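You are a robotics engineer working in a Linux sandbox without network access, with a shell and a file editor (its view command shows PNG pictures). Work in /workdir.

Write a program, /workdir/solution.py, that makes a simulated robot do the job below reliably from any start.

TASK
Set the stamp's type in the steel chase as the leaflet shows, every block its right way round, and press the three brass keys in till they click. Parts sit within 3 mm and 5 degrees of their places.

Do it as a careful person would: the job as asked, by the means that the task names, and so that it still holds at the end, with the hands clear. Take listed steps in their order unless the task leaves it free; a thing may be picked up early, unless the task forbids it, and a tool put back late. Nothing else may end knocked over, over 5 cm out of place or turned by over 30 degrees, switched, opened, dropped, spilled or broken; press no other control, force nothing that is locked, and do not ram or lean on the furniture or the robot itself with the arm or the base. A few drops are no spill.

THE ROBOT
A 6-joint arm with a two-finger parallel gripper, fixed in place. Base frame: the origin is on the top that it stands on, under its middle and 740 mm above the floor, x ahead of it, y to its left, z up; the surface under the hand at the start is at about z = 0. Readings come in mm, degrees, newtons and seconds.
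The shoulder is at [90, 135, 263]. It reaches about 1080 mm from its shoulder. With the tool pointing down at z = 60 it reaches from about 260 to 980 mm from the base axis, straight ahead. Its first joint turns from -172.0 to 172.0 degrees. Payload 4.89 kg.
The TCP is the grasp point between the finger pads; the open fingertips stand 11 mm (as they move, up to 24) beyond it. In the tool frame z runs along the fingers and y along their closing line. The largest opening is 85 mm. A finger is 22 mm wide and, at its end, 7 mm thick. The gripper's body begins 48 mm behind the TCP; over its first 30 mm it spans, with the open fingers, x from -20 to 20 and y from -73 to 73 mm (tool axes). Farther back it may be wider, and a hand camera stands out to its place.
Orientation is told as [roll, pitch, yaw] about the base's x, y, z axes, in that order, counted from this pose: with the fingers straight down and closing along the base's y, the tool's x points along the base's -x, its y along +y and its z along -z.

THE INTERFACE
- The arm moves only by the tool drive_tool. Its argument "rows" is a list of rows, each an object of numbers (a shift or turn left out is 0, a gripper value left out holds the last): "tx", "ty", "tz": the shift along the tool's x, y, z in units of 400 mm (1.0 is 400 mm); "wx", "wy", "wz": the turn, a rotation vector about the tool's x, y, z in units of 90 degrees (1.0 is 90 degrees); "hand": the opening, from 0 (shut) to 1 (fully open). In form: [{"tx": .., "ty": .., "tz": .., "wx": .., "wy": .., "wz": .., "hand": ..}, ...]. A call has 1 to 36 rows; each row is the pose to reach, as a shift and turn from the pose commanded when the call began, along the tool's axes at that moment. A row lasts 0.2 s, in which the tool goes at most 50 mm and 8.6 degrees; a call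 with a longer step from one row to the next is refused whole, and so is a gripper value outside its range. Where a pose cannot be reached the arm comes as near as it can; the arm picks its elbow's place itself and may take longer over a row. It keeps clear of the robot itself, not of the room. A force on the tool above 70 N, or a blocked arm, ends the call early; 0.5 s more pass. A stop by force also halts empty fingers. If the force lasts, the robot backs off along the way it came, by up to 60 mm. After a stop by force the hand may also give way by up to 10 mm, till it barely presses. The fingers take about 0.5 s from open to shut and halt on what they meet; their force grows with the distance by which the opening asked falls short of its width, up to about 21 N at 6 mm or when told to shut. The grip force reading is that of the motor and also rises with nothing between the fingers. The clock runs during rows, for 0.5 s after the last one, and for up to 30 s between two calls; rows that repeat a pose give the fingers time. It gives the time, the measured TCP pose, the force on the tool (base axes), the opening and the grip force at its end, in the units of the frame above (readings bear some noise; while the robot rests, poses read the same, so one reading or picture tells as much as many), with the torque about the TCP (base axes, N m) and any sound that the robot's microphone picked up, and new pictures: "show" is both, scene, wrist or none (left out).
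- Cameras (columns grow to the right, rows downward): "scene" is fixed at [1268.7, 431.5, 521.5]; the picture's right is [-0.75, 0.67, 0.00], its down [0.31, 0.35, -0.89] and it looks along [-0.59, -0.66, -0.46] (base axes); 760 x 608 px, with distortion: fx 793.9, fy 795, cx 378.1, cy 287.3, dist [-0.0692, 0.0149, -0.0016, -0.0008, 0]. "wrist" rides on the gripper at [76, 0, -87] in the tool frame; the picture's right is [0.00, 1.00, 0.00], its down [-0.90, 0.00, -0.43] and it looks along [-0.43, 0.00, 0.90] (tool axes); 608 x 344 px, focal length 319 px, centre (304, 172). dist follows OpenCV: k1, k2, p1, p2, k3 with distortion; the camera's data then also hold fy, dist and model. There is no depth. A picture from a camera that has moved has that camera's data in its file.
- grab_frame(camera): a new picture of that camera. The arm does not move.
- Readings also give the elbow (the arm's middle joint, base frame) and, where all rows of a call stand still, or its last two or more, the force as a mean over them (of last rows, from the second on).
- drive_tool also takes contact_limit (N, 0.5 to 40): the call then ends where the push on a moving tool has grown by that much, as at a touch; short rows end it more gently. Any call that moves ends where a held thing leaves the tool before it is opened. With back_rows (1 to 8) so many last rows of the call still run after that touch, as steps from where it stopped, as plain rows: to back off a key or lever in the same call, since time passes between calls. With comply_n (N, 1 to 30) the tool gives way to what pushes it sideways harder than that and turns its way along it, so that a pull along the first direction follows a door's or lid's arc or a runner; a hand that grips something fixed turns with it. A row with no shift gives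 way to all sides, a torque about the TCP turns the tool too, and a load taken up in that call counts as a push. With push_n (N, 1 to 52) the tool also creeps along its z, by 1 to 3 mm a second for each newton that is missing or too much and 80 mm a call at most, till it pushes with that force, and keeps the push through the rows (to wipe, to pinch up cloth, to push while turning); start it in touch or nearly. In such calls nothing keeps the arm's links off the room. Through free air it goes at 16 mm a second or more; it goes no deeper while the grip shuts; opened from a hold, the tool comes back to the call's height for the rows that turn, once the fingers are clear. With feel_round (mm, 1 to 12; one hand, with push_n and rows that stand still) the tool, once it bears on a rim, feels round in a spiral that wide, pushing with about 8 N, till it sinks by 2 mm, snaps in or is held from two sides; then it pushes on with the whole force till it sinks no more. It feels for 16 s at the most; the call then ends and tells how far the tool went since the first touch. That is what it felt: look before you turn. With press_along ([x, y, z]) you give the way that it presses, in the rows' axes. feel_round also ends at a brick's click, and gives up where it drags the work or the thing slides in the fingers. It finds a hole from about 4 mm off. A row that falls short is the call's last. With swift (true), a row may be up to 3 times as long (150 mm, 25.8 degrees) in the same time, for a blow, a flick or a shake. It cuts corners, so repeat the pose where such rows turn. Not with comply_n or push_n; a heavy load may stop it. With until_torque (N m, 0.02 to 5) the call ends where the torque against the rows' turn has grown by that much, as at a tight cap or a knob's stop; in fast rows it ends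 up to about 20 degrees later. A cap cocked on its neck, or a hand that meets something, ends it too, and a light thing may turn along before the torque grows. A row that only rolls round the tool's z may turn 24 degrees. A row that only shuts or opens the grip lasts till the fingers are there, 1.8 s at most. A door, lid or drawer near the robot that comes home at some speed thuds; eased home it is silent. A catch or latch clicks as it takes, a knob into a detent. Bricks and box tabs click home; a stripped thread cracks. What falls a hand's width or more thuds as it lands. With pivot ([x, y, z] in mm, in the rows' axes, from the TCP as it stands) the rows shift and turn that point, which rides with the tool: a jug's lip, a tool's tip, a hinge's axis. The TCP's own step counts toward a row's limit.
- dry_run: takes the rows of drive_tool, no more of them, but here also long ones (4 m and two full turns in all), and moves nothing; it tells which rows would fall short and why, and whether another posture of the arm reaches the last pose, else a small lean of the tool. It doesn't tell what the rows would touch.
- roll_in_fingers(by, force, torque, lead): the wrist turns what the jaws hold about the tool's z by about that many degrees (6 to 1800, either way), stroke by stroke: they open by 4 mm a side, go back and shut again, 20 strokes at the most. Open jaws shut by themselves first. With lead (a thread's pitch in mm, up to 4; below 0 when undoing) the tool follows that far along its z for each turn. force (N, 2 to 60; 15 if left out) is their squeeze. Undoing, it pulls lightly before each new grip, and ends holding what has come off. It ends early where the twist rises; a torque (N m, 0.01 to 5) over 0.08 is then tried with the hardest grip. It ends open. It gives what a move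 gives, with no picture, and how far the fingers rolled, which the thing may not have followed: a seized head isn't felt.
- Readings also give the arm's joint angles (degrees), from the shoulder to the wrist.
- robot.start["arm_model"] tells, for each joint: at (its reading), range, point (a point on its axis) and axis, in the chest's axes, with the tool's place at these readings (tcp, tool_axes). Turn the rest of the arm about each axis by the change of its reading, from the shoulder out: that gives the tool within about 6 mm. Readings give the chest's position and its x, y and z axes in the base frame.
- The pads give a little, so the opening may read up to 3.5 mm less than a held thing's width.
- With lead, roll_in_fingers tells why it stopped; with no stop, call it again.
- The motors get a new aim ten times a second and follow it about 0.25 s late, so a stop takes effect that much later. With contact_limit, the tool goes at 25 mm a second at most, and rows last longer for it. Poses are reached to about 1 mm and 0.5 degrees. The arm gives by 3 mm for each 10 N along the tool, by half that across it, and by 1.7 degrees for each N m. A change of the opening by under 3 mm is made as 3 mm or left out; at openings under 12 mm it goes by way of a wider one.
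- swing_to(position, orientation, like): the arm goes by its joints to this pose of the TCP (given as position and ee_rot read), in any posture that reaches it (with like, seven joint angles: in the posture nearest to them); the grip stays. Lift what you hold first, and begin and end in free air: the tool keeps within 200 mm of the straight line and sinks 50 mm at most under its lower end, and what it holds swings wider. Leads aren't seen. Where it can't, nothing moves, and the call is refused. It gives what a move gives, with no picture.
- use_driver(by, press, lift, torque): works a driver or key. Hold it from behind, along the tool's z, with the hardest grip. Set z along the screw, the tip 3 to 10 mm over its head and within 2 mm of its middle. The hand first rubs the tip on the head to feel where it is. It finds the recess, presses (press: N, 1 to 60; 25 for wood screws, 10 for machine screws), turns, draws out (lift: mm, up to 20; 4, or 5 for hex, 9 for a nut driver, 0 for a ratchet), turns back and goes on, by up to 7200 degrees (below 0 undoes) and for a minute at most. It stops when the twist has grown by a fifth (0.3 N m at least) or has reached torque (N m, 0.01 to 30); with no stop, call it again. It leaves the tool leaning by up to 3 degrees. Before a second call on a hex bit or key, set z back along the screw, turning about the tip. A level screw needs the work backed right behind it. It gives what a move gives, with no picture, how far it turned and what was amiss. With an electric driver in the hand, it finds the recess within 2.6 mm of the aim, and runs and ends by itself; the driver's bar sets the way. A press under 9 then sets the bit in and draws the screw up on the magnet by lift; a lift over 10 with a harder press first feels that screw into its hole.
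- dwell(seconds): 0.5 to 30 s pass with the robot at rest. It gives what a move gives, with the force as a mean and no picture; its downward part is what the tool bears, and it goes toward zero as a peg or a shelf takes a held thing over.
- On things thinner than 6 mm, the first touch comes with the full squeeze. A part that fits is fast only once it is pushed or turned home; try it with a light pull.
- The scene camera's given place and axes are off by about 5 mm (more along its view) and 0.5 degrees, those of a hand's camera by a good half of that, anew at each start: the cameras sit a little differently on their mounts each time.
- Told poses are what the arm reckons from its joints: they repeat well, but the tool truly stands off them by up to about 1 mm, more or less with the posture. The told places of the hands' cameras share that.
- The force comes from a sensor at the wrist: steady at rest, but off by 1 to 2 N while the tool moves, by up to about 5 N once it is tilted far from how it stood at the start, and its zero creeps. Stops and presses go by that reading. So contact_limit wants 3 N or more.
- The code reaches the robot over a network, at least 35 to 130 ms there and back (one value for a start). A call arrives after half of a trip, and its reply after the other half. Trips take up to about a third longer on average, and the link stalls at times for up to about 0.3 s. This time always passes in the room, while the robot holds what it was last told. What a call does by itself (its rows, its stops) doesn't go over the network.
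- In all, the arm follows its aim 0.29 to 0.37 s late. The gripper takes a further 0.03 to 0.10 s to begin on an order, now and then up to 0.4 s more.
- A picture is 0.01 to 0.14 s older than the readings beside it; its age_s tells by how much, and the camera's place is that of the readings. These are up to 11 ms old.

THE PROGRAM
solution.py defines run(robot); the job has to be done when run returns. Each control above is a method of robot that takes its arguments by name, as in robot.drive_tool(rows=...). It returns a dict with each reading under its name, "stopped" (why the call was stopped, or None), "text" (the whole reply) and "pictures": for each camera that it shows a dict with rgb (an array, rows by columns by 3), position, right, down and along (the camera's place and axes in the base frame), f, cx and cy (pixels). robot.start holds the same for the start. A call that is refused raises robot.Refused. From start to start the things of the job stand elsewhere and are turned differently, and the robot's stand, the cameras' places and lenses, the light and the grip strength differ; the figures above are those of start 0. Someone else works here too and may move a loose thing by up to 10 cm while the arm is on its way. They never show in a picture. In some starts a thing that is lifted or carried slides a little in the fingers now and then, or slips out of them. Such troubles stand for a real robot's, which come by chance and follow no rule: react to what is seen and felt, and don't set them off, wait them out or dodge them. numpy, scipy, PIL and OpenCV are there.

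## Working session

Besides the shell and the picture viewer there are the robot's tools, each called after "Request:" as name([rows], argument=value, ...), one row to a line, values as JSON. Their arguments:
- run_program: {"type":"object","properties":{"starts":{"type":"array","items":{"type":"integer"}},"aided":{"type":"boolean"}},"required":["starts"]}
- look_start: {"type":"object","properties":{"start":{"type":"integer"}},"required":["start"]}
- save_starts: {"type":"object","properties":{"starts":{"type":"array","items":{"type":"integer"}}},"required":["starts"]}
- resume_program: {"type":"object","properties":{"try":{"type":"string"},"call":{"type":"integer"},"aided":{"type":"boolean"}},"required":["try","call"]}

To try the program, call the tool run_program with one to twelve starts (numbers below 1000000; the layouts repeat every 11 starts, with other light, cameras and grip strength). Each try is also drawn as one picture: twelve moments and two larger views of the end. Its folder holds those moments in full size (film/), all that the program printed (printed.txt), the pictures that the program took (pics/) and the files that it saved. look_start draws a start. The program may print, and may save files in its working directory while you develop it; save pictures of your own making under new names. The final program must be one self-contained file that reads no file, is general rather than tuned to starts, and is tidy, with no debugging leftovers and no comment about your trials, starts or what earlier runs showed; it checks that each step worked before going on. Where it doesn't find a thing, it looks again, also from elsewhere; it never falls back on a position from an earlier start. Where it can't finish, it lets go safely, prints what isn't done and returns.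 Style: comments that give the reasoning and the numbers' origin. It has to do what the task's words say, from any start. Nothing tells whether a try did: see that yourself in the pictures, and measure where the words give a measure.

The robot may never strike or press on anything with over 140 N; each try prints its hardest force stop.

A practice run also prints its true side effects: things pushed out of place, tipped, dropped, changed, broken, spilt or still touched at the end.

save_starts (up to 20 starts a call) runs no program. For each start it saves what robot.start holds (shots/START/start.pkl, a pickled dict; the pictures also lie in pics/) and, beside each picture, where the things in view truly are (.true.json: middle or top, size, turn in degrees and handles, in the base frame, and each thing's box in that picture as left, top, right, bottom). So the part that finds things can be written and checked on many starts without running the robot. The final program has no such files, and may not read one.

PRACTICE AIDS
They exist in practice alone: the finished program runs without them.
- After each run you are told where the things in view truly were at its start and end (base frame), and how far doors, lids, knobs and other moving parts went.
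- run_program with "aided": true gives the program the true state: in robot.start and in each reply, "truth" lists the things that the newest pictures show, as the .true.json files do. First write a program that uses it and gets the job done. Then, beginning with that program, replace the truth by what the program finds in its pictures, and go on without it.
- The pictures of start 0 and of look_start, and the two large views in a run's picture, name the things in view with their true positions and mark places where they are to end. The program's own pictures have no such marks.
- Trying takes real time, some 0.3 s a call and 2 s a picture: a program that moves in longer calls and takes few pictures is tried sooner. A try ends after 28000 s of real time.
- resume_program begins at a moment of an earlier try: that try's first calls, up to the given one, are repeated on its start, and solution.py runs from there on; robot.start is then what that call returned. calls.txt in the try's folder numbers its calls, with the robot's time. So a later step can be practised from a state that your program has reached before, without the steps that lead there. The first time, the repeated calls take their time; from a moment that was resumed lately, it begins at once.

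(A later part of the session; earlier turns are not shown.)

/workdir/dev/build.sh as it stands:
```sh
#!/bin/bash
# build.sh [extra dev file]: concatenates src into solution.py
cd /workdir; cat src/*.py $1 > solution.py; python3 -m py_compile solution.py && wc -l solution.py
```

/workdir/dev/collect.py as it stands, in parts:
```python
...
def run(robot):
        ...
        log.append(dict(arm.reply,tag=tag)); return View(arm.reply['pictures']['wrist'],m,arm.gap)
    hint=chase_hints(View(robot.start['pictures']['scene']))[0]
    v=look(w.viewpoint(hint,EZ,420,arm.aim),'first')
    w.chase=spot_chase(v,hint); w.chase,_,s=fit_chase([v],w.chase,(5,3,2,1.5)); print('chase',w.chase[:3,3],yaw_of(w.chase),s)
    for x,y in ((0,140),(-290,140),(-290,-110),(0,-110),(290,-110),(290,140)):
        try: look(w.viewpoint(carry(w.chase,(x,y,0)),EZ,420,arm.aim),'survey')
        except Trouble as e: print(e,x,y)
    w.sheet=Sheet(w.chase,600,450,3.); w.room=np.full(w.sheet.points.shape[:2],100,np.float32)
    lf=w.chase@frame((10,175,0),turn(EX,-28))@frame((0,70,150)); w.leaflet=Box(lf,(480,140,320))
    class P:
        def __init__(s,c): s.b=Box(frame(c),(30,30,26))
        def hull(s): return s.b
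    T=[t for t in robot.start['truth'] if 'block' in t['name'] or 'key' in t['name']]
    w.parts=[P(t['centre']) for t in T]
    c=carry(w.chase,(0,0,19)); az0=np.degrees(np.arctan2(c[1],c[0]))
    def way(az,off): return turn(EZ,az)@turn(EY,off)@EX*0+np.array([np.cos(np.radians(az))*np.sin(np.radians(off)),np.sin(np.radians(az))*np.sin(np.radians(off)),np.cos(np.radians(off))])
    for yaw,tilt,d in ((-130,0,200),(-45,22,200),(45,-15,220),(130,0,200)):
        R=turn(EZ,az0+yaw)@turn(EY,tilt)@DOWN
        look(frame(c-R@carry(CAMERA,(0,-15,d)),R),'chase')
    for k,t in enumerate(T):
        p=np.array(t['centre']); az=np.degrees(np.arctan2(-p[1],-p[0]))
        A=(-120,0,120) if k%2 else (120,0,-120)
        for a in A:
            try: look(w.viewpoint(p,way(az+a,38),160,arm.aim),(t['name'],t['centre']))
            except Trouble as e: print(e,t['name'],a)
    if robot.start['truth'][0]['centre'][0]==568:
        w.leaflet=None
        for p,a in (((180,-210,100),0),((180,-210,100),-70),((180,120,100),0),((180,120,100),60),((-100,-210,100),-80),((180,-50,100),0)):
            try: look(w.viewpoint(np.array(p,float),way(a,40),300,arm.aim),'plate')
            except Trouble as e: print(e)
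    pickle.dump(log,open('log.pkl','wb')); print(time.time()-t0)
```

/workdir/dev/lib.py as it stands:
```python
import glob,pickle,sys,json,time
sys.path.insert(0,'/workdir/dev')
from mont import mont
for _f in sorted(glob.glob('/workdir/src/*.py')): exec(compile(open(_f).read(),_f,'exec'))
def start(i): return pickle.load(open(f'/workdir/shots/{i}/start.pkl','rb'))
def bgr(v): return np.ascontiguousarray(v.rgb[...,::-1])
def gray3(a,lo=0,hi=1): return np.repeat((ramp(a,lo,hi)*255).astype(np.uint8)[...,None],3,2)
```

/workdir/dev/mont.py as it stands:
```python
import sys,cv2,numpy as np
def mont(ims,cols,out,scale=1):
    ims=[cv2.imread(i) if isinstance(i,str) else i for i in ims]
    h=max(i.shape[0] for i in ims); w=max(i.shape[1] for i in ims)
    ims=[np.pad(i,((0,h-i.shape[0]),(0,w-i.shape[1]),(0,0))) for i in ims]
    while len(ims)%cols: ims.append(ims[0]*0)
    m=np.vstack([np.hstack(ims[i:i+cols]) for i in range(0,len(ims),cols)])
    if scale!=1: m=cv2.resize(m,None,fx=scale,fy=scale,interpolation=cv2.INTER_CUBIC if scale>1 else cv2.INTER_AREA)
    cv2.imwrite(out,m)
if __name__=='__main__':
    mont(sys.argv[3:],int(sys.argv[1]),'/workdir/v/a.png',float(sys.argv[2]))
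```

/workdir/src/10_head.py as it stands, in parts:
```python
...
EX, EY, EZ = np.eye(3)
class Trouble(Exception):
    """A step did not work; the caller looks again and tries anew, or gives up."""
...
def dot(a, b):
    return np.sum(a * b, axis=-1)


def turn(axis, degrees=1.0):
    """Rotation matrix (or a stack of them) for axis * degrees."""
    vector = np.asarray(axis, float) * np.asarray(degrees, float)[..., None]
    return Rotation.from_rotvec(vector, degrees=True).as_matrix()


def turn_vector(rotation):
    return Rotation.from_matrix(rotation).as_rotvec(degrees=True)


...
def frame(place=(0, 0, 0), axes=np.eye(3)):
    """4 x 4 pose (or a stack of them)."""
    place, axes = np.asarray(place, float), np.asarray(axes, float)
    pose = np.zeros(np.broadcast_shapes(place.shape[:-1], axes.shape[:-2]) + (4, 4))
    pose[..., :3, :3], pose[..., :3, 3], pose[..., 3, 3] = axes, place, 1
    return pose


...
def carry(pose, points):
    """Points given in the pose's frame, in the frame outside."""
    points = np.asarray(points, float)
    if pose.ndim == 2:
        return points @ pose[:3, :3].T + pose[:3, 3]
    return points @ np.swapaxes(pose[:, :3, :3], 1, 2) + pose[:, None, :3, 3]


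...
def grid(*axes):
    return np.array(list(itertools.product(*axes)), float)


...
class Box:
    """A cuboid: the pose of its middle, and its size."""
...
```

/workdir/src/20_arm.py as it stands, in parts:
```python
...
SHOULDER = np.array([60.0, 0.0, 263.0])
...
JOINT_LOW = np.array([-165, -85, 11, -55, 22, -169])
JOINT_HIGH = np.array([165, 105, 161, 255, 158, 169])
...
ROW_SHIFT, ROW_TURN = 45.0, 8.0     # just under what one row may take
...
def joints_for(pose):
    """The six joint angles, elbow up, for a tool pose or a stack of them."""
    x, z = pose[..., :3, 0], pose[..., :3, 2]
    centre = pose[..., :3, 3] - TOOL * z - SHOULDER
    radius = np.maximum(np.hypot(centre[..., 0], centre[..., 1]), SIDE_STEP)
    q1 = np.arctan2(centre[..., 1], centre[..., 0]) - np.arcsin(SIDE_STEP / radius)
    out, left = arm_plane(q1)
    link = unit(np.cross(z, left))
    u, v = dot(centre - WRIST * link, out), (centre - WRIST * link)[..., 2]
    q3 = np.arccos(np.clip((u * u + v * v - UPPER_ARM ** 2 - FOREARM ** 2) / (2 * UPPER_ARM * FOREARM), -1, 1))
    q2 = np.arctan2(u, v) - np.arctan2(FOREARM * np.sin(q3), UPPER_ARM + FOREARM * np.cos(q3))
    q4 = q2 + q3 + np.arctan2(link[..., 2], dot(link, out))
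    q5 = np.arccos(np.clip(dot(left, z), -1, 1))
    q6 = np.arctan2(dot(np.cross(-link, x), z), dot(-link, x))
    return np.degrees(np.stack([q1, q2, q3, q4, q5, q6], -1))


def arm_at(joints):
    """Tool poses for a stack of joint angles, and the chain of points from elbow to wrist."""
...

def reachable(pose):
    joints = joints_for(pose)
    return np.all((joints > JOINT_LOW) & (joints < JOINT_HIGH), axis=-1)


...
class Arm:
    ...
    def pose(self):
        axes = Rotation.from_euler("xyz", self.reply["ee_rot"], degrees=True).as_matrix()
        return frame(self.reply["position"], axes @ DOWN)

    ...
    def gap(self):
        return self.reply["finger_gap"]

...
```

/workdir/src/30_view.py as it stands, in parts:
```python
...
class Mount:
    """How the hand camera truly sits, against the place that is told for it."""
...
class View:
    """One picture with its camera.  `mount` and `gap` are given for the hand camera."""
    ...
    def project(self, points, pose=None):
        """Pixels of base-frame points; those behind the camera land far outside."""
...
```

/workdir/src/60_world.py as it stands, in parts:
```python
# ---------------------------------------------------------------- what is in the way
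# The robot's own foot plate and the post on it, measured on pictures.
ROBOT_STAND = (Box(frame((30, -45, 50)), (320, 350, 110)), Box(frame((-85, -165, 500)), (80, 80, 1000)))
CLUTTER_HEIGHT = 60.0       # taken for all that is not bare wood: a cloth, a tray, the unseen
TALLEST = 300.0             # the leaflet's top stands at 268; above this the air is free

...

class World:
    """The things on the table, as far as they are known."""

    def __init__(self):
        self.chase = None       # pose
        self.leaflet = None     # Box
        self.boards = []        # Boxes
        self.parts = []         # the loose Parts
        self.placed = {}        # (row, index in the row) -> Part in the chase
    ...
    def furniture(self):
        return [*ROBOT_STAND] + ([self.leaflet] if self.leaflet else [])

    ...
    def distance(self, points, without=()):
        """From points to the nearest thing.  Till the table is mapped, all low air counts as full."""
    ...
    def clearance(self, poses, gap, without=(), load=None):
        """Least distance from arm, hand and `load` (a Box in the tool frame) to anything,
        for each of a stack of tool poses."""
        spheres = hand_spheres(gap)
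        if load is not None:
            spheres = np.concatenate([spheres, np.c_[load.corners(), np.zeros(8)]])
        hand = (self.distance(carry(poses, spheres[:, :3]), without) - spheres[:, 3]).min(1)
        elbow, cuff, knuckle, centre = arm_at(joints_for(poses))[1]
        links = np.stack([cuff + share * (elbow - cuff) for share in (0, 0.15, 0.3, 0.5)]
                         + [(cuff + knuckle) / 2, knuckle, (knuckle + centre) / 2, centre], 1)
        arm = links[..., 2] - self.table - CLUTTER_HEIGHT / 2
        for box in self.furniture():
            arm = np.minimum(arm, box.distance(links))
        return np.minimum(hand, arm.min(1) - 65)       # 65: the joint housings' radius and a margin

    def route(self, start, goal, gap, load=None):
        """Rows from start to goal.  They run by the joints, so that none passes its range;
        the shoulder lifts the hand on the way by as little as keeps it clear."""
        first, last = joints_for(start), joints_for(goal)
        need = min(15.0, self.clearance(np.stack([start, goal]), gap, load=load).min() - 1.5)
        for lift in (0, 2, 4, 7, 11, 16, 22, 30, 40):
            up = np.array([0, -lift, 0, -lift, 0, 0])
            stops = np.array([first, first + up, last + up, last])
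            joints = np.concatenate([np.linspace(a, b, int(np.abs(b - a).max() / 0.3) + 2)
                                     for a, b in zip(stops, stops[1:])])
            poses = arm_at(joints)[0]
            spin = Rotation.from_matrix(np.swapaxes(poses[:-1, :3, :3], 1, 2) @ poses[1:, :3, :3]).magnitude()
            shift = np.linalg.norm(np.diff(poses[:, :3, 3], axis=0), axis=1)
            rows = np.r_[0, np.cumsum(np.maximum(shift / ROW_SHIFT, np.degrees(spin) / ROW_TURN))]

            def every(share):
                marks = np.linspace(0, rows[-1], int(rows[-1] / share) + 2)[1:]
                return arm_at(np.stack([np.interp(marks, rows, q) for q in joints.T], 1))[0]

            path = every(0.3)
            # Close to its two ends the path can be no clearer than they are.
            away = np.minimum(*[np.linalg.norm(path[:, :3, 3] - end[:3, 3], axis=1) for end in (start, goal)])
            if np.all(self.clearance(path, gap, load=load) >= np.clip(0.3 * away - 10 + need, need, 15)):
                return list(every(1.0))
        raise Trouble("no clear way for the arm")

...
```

```bash
cd /workdir; python3 - <<'EOF'
exec(open('/workdir/dev/lib.py').read())
L=pickle.load(open('runs/006_start7/log.pkl','rb'))
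pm=None
for i,l in enumerate(L):
    m=[t['centre'] for t in l['truth'] if t['name']=='letter m block']
    if m!=pm: print(i,l['tag'],l['clock'],m,l['position'])
    pm=m
    if l['tag'] in('survey','plate') or 'short' in l['text']: print(i,l['tag'],l['position'],l['ee_rot'],l['joint angles'],l['text'][:l['text'].find('clock')], l['text'][l['text'].find('chest axes')+65:][:300])
m=Mount()
V=[View(l['pictures']['wrist'],m,l['finger_gap']) for l in L]
P=[v for v,l in zip(V,L) if l['tag']=='plate']
L2=pickle.load(open('runs/006_start12/log.pkl','rb'))
V2=[View(l['pictures']['wrist'],m,l['finger_gap']) for l in L2]
mont([bgr(v) for v in P]+[bgr(v)//(2-v.open[...,None]) for v in V2[1:7]],3,'v/a.png')
EOF
```

```text
0 first 2.8 [[696.0, -253.0, 21.0]] [483.8, -246.0, 327.7]
1 survey [427.2, -369.6, 326.6] [0.2, -0.1, -45.0] [-60.2, 4.0, 0.0, 103.6, 107.6, 89.8, -15.2]  
2 survey [717.7, -368.0, 326.4] [-0.2, 0.0, -30.0] [-39.4, 36.3, 0.0, 59.2, 95.6, 90.2, -9.4]  1.0]]
3 survey [718.4, -116.8, 326.3] [0.0, 0.0, -14.8] [-21.6, 23.9, 0.0, 78.4, 102.3, 90.0, -6.8]  1.0]]
4 survey [428.3, -118.9, 326.2] [0.0, 0.2, -29.9] [-38.2, -15.6, 0.0, 120.9, 105.2, 90.0, -8.2]  
5 survey [135.2, -128.4, 336.8] [0.0, -0.2, -112.8] [-124.0, -68.3, 0.0, 134.4, 66.3, 90.0, -11.2]  1.0]]
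21 ('letter m block', [696.0, -253.0, 21.0]) 71.8 [[627.0, -230.0, 21.0]] [690.4, -246.6, 77.3]
44 ('brass key', [307.0, -167.0, 12.0]) [309.9, -146.0, 68.9] [7.5, -8.9, -3.7] [-69.0, 3.6, 0.0, 159.7, 160.2, 78.8, -66.2]  
51 plate [275.4, -210.4, 265.0] [0.2, -12.1, -179.8] [-61.5, -20.8, 0.0, 133.1, 106.7, 100.8, 118.8]  
52 plate [210.2, -297.5, 266.8] [-6.0, -10.3, 120.8] [-87.3, -14.4, 0.0, 127.0, 100.7, 89.5, 152.3]  
53 plate [278.5, 94.9, 263.6] [3.3, -11.5, -165.0] [-3.0, -31.2, 0.0, 137.3, 96.1, 96.6, 162.3]  
54 plate [225.9, 201.7, 264.7] [0.0, -12.2, -119.6] [26.7, -26.3, 0.0, 134.9, 98.4, 96.8, 147.0]  
55 plate [-24.2, -400.1, 229.5] [-35.5, 33.5, -131.3] [-108.5, 20.6, 0.0, 99.7, 77.1, 111.2, 20.3]  1.0]]
56 plate [273.6, -49.1, 263.5] [0.0, -12.0, -179.7] [-40.5, -35.6, 0.0, 139.2, 94.6, 97.8, 139.8]  1.0]]
```

View /workdir/v/a.png

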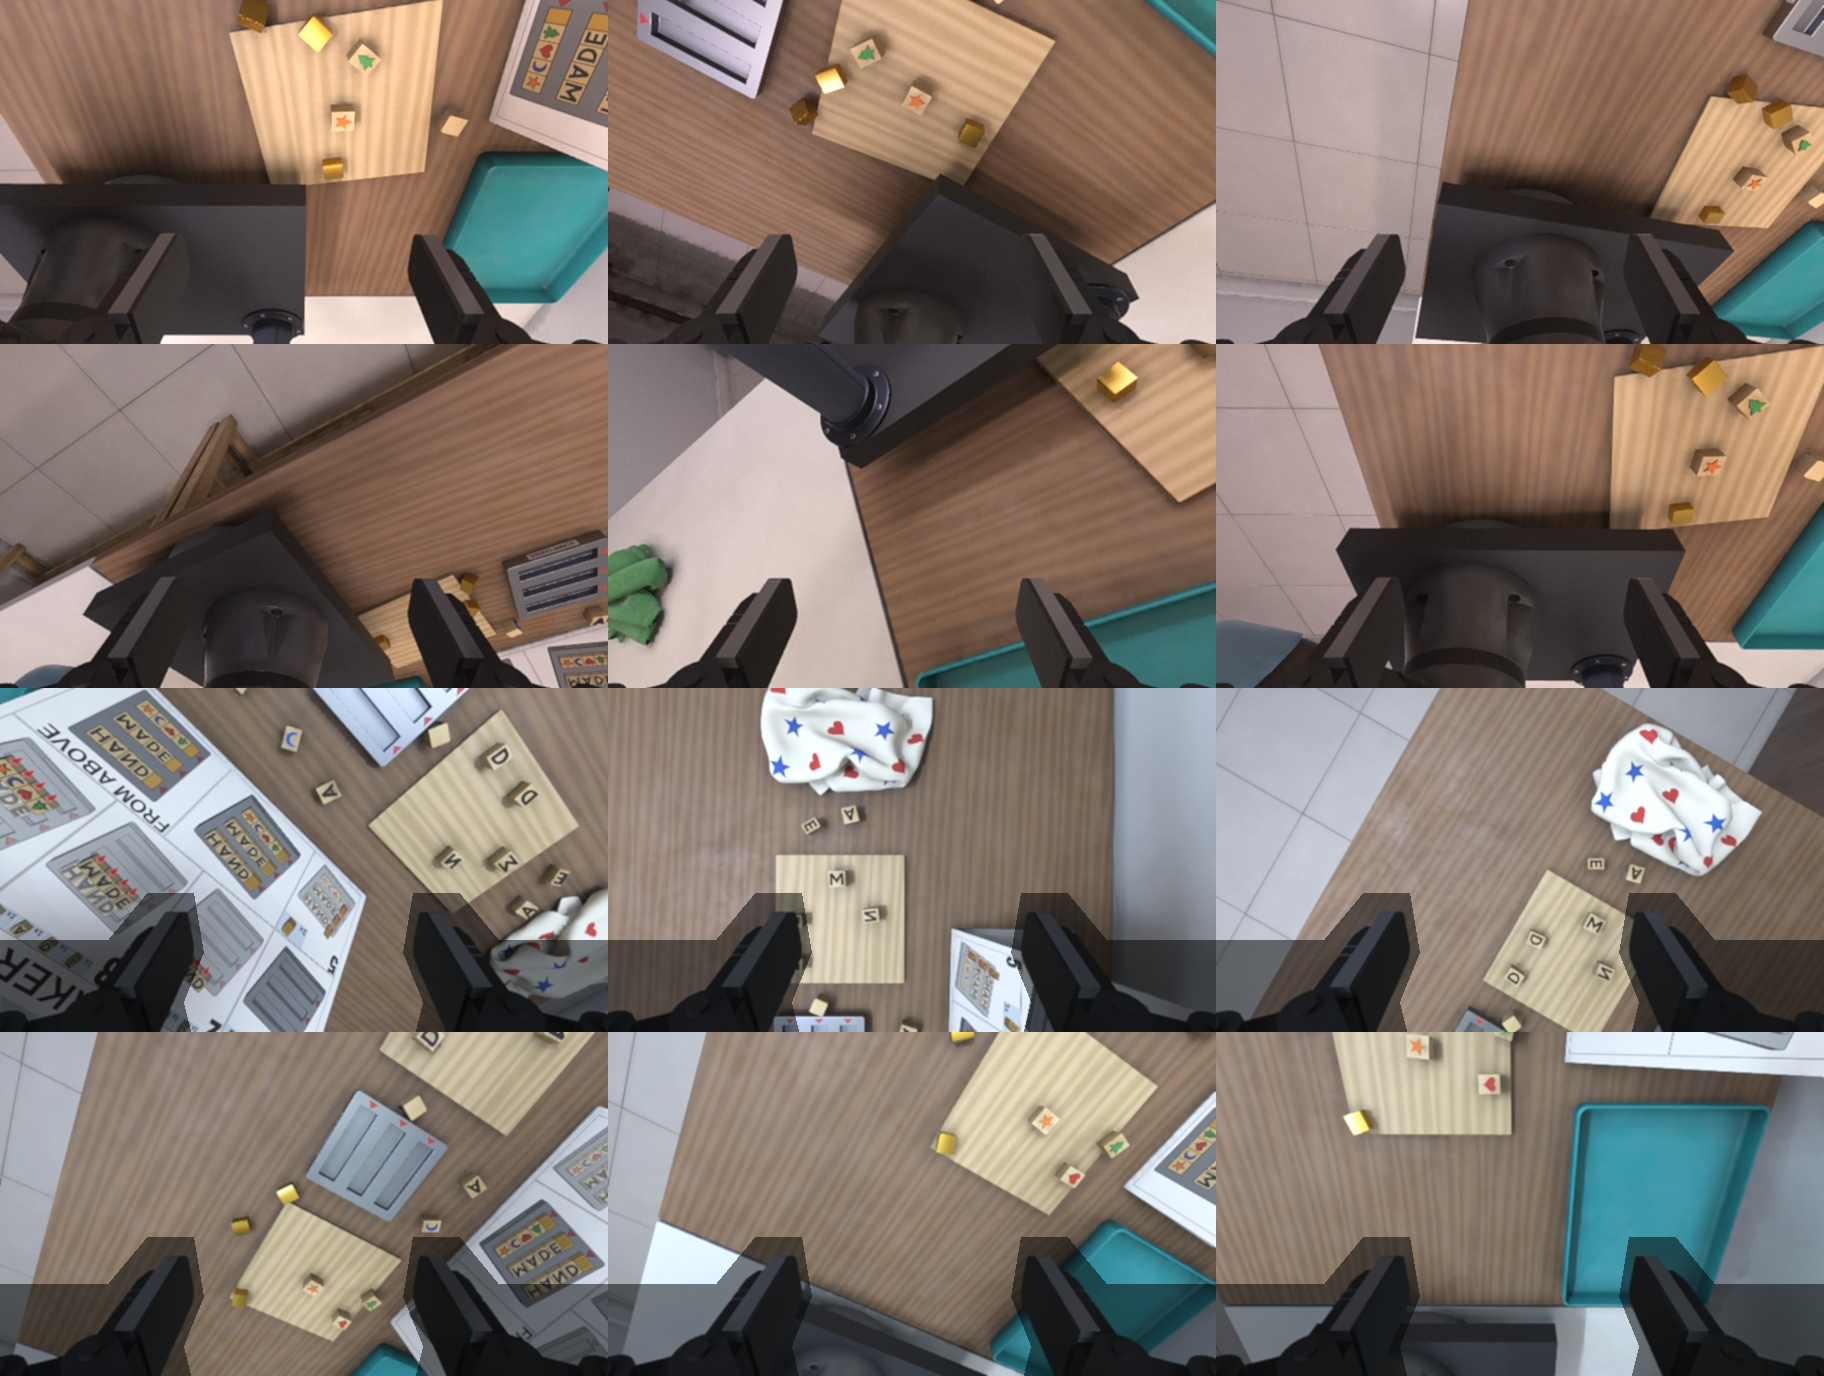

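```bash
cd /workdir; python3 - <<'EOF'
exec(open('/workdir/dev/lib.py').read())
from scipy.optimize import least_squares
L=pickle.load(open('runs/006_start7/log.pkl','rb'))
m=Mount()
V=[View(l['pictures']['wrist'],m,l['finger_gap']) for l in L]
P=[v for v,l in zip(V,L) if l['tag']=='plate']
def tri(obs):
    r=least_squares(lambda X:np.concatenate([P[i].project(X)-uv for i,uv in obs]),[100,-100,50]); return r.x.round(1),np.abs(r.fun).max().round(1)
print('FR top',tri([(0,(306,206)),(2,(516,251)),(5,(469,208))]))
print('FR bot',tri([(0,(306,184)),(1,(332,175)),(2,(508,232)),(5,(461,186))]))
print('FL top',tri([(2,(221,208)),(5,(121,206)),(3,(272,190))]))
print('BR bot',tri([(1,(519,273)),(4,(253,123))]),'top',tri([(1,(531,298)),(4,(229,110))]))
print('post foot',tri([(0,(274,325)),(4,(248,62)),(5,(386,328))]))
for i in (5,44,55): print(L[i]['text'][:50],'...',L[i]['text'][-420:],L[i]['stopped'])
EOF
```

```text
FR top (array([ 145.9, -214.6,  101.5]), np.float64(0.6))
FR bot (array([ 152.5, -214.8,   76.2]), np.float64(1.1))
FL top (array([149.4, 127.9, 108.3]), np.float64(2.6))
BR bot (array([-124.1, -212.3,   64.1]), np.float64(1.1)) top (array([-128.1, -207.8,   96.4]), np.float64(0.3))
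post foot (array([ -89.3, -171.8,  102.1]), np.float64(2.0))
clock: 15.8
position: [135.2, -128.4, 336.8]
ee_ro ... nger_gap: 85.1
gripper_force: 0.1
joint angles: [-124.0, -68.3, 0.0, 134.4, 66.3, 90.0, -11.2]
elbow: [287.0, 323.0, 420.1]
out of reach, approached as far as the arm can: row 12 (row 12: the arm would meet the robot's body; short by 13.0 mm and 7.0 degrees)
joints allow a turn about the tool's z of: [20.0, 0.0]
chest position: [-0.0, -0.0, 263.1]
chest axes: [[1.0, -0.0001, 0.0], [0.0001, 1.0, 0.0], [0.0, 0.0, 1.0]] None
clock: 154.8
position: [309.9, -146.0, 68.9]
ee_ro ... .01]
finger_gap: 85.1
gripper_force: 0.0
joint angles: [-69.0, 3.6, 0.0, 159.7, 160.2, 78.8, -66.2]
elbow: [76.0, -22.9, 686.9]
out of reach, approached as far as the arm can: row 13 (row 13: the arm would meet the robot's body; short by 2.0 mm and 5.0 degrees)
joints allow a turn about the tool's z of: [240.0, -100.0]
chest position: [-0.0, -0.0, 263.1]
chest axes: [[1.0, 0.0, 0.0], [0.0, 1.0, 0.0], [0.0, 0.0, 1.0]] None
clock: 191.9
position: [-24.2, -400.1, 229.5]
ee_r ... er_gap: 85.1
gripper_force: 0.2
joint angles: [-108.5, 20.6, 0.0, 99.7, 77.1, 111.2, 20.3]
elbow: [19.1, -143.9, 661.0]
out of reach, approached as far as the arm can: row 21 (row 21: the arm would meet the robot's body; short by 44.0 mm and 5.0 degrees)
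joints allow a turn about the tool's z of: [150.0, -190.0]
chest position: [-0.1, -0.0, 263.1]
chest axes: [[1.0, -0.0002, 0.0], [0.0002, 1.0, 0.0], [0.0, 0.0, 1.0]] None
```

```bash
cd /workdir
python3 - <<'EOF'
s=open('/workdir/src/60_world.py').read()
s=s.replace('''# The robot's own foot plate and the post on it, measured on pictures.
ROBOT_STAND = (Box(frame((30, -45, 50)), (320, 350, 110)), Box(frame((-85, -165, 500)), (80, 80, 1000)))
''','''# The robot's own foot plate and the post on it, measured on pictures.
ROBOT_STAND = (Box(frame((10, -43, 85)), (286, 350, 42)), Box(frame((-89, -172, 600)), (100, 100, 1000)))
''')
s=s.replace('''        hand = (self.distance(carry(poses, spheres[:, :3]), without) - spheres[:, 3]).min(1)
        elbow, cuff, knuckle, centre = arm_at(joints_for(poses))[1]
        links = np.stack([cuff + share * (elbow - cuff) for share in (0, 0.15, 0.3, 0.5)]
                         + [(cuff + knuckle) / 2, knuckle, (knuckle + centre) / 2, centre], 1)
        arm = links[..., 2] - self.table - CLUTTER_HEIGHT / 2
        for box in self.furniture():
            arm = np.minimum(arm, box.distance(links))
        return np.minimum(hand, arm.min(1) - 65)       # 65: the joint housings' radius and a margin
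''','''        elbow, cuff, knuckle, centre = arm_at(joints_for(poses))[1]
        links = np.stack([cuff + share * (elbow - cuff) for share in (1, 0.75, 0.5, 0.3, 0.15, 0)]
                         + [(cuff + knuckle) / 2, knuckle, (knuckle + centre) / 2, centre], 1)
        hand = carry(poses, spheres[:, :3])
        room = np.concatenate([self.distance(hand, without), links[..., 2] - self.table - CLUTTER_HEIGHT / 2], 1)
        for box in self.furniture():
            room[:, len(spheres):] = np.minimum(room[:, len(spheres):], box.distance(links))
        # The arm's own base column, and its upper arm, which runs beside the forearm.
        points, side = np.concatenate([hand, links], 1), (knuckle - cuff)[:, None]
        own = np.minimum(from_segment(points, SHOULDER * (1, 1, 0), SHOULDER + 30 * EZ) - 82,
                         from_segment(points, SHOULDER + side, elbow[:, None] + side) - 62)
        own[:, len(spheres):len(spheres) + 6] = from_segment(links[:, :6], SHOULDER * (1, 1, 0), SHOULDER + 30 * EZ) - 82
        return (np.minimum(room, own) - np.r_[spheres[:, 3], [LINK_RADIUS] * links.shape[1]]).min(1)
''')
s=s.replace('''TALLEST = 300.0 ''','''LINK_RADIUS = 62.0          # of the joint housings, with a margin
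TALLEST = 300.0 ''')
s=s.replace('''class World:''','''def from_segment(points, a, b):
    share = np.clip(dot(points - a, b - a) / dot(b - a, b - a), 0, 1)
    return np.linalg.norm(points - a - share[..., None] * (b - a), axis=-1)


class World:''')
a=s.index('        need = min(15.0'); b=s.index('        raise Trouble("no clear way')
s=s[:a]+'''        ends = self.clearance(np.stack([start, goal]), gap, load=load).min()
        detours = grid((0, 10, -10), (0, 2, 4, 7, 11, 16, 22, 30, 40), (0, 15))
        detours = detours[np.argsort(np.abs(detours) @ (1.5, 1, 1), kind="stable")]
        for margin, (swing, lift, stretch) in itertools.product((15.0, 4.0), detours):
            # Unfolding the elbow while the shoulder goes forward by half of it moves the hand straight out.
            aside = np.array([swing, stretch / 2 - lift, -stretch, -stretch / 2 - lift, 0, 0])
            stops = np.array([first, first + aside, last + aside, last])
            if np.any(stops[1:3] < JOINT_LOW - 4) or np.any(stops[1:3] > JOINT_HIGH + 2):
                continue
            path = joint_path(stops, 0.3)
            # Close to its two ends the path can be no clearer than they are.
            away = np.minimum(*[np.linalg.norm(path[:, :3, 3] - end[:3, 3], axis=1) for end in (start, goal)])
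            need = np.minimum(margin, ends - 2.5 + np.maximum(0.25 * away - 10, 0))
            if np.all(self.clearance(path, gap, load=load) >= need):
                return list(joint_path(stops, 1.0))
'''+s[b:]
s=s.replace('''the shoulder lifts the hand on the way by as little as keeps it clear.''','''on the way the hand is lifted, and if need be led aside, by as little as keeps it clear.''')
open('/workdir/src/60_world.py','w').write(s)
s=open('/workdir/src/20_arm.py').read()
s=s.replace('''def reachable(pose):''','''def joint_path(stops, share):
    """Tool poses through a series of joint angles, spaced by `share` of a full row."""
    joints = np.concatenate([np.linspace(a, b, int(np.abs(b - a).max() / 0.5) + 2)
                             for a, b in zip(stops, stops[1:])])
    poses = arm_at(joints)[0]
    spin = np.linalg.norm(turn_vector(np.swapaxes(poses[:-1, :3, :3], 1, 2) @ poses[1:, :3, :3]), axis=1)
    shift = np.linalg.norm(np.diff(poses[:, :3, 3], axis=0), axis=1)
    rows = np.r_[0, np.cumsum(np.maximum(shift / ROW_SHIFT, spin / ROW_TURN))]
    marks = np.linspace(0, rows[-1], int(rows[-1] / share) + 2)[1:]
    return arm_at(np.stack([np.interp(marks, rows, q) for q in joints.T], 1))[0]


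def reachable(pose):''')
open('/workdir/src/20_arm.py','w').write(s)
s=open('/workdir/dev/collect.py').read()
s=s[:s.index("    if robot.start['truth'][0]['centre'][0]==568")]+"    pickle.dump(log,open('log.pkl','wb')); print(time.time()-t0)\n"
s=s.replace("lf=w.chase@frame((10,175,0),turn(EX,-28))@frame((0,70,150)); w.leaflet=Box(lf,(480,140,320))","lf=w.chase@frame((10,185,0),turn(EX,-28))@frame((0,70,150)); w.leaflet=Box(lf,(460,140,310))")
s=s.replace("    hint=","    if 'x' and robot.start['truth'][0]['centre'][0]==712: print(robot.dry_run(rows=[dict(tx=-2.0)])); print(robot.dry_run(rows=[dict(tx=0.1)]))\n    hint=")
open('/workdir/dev/collect.py','w').write(s)
EOF
dev/build.sh dev/collect.py
```

```text
756 solution.py
```

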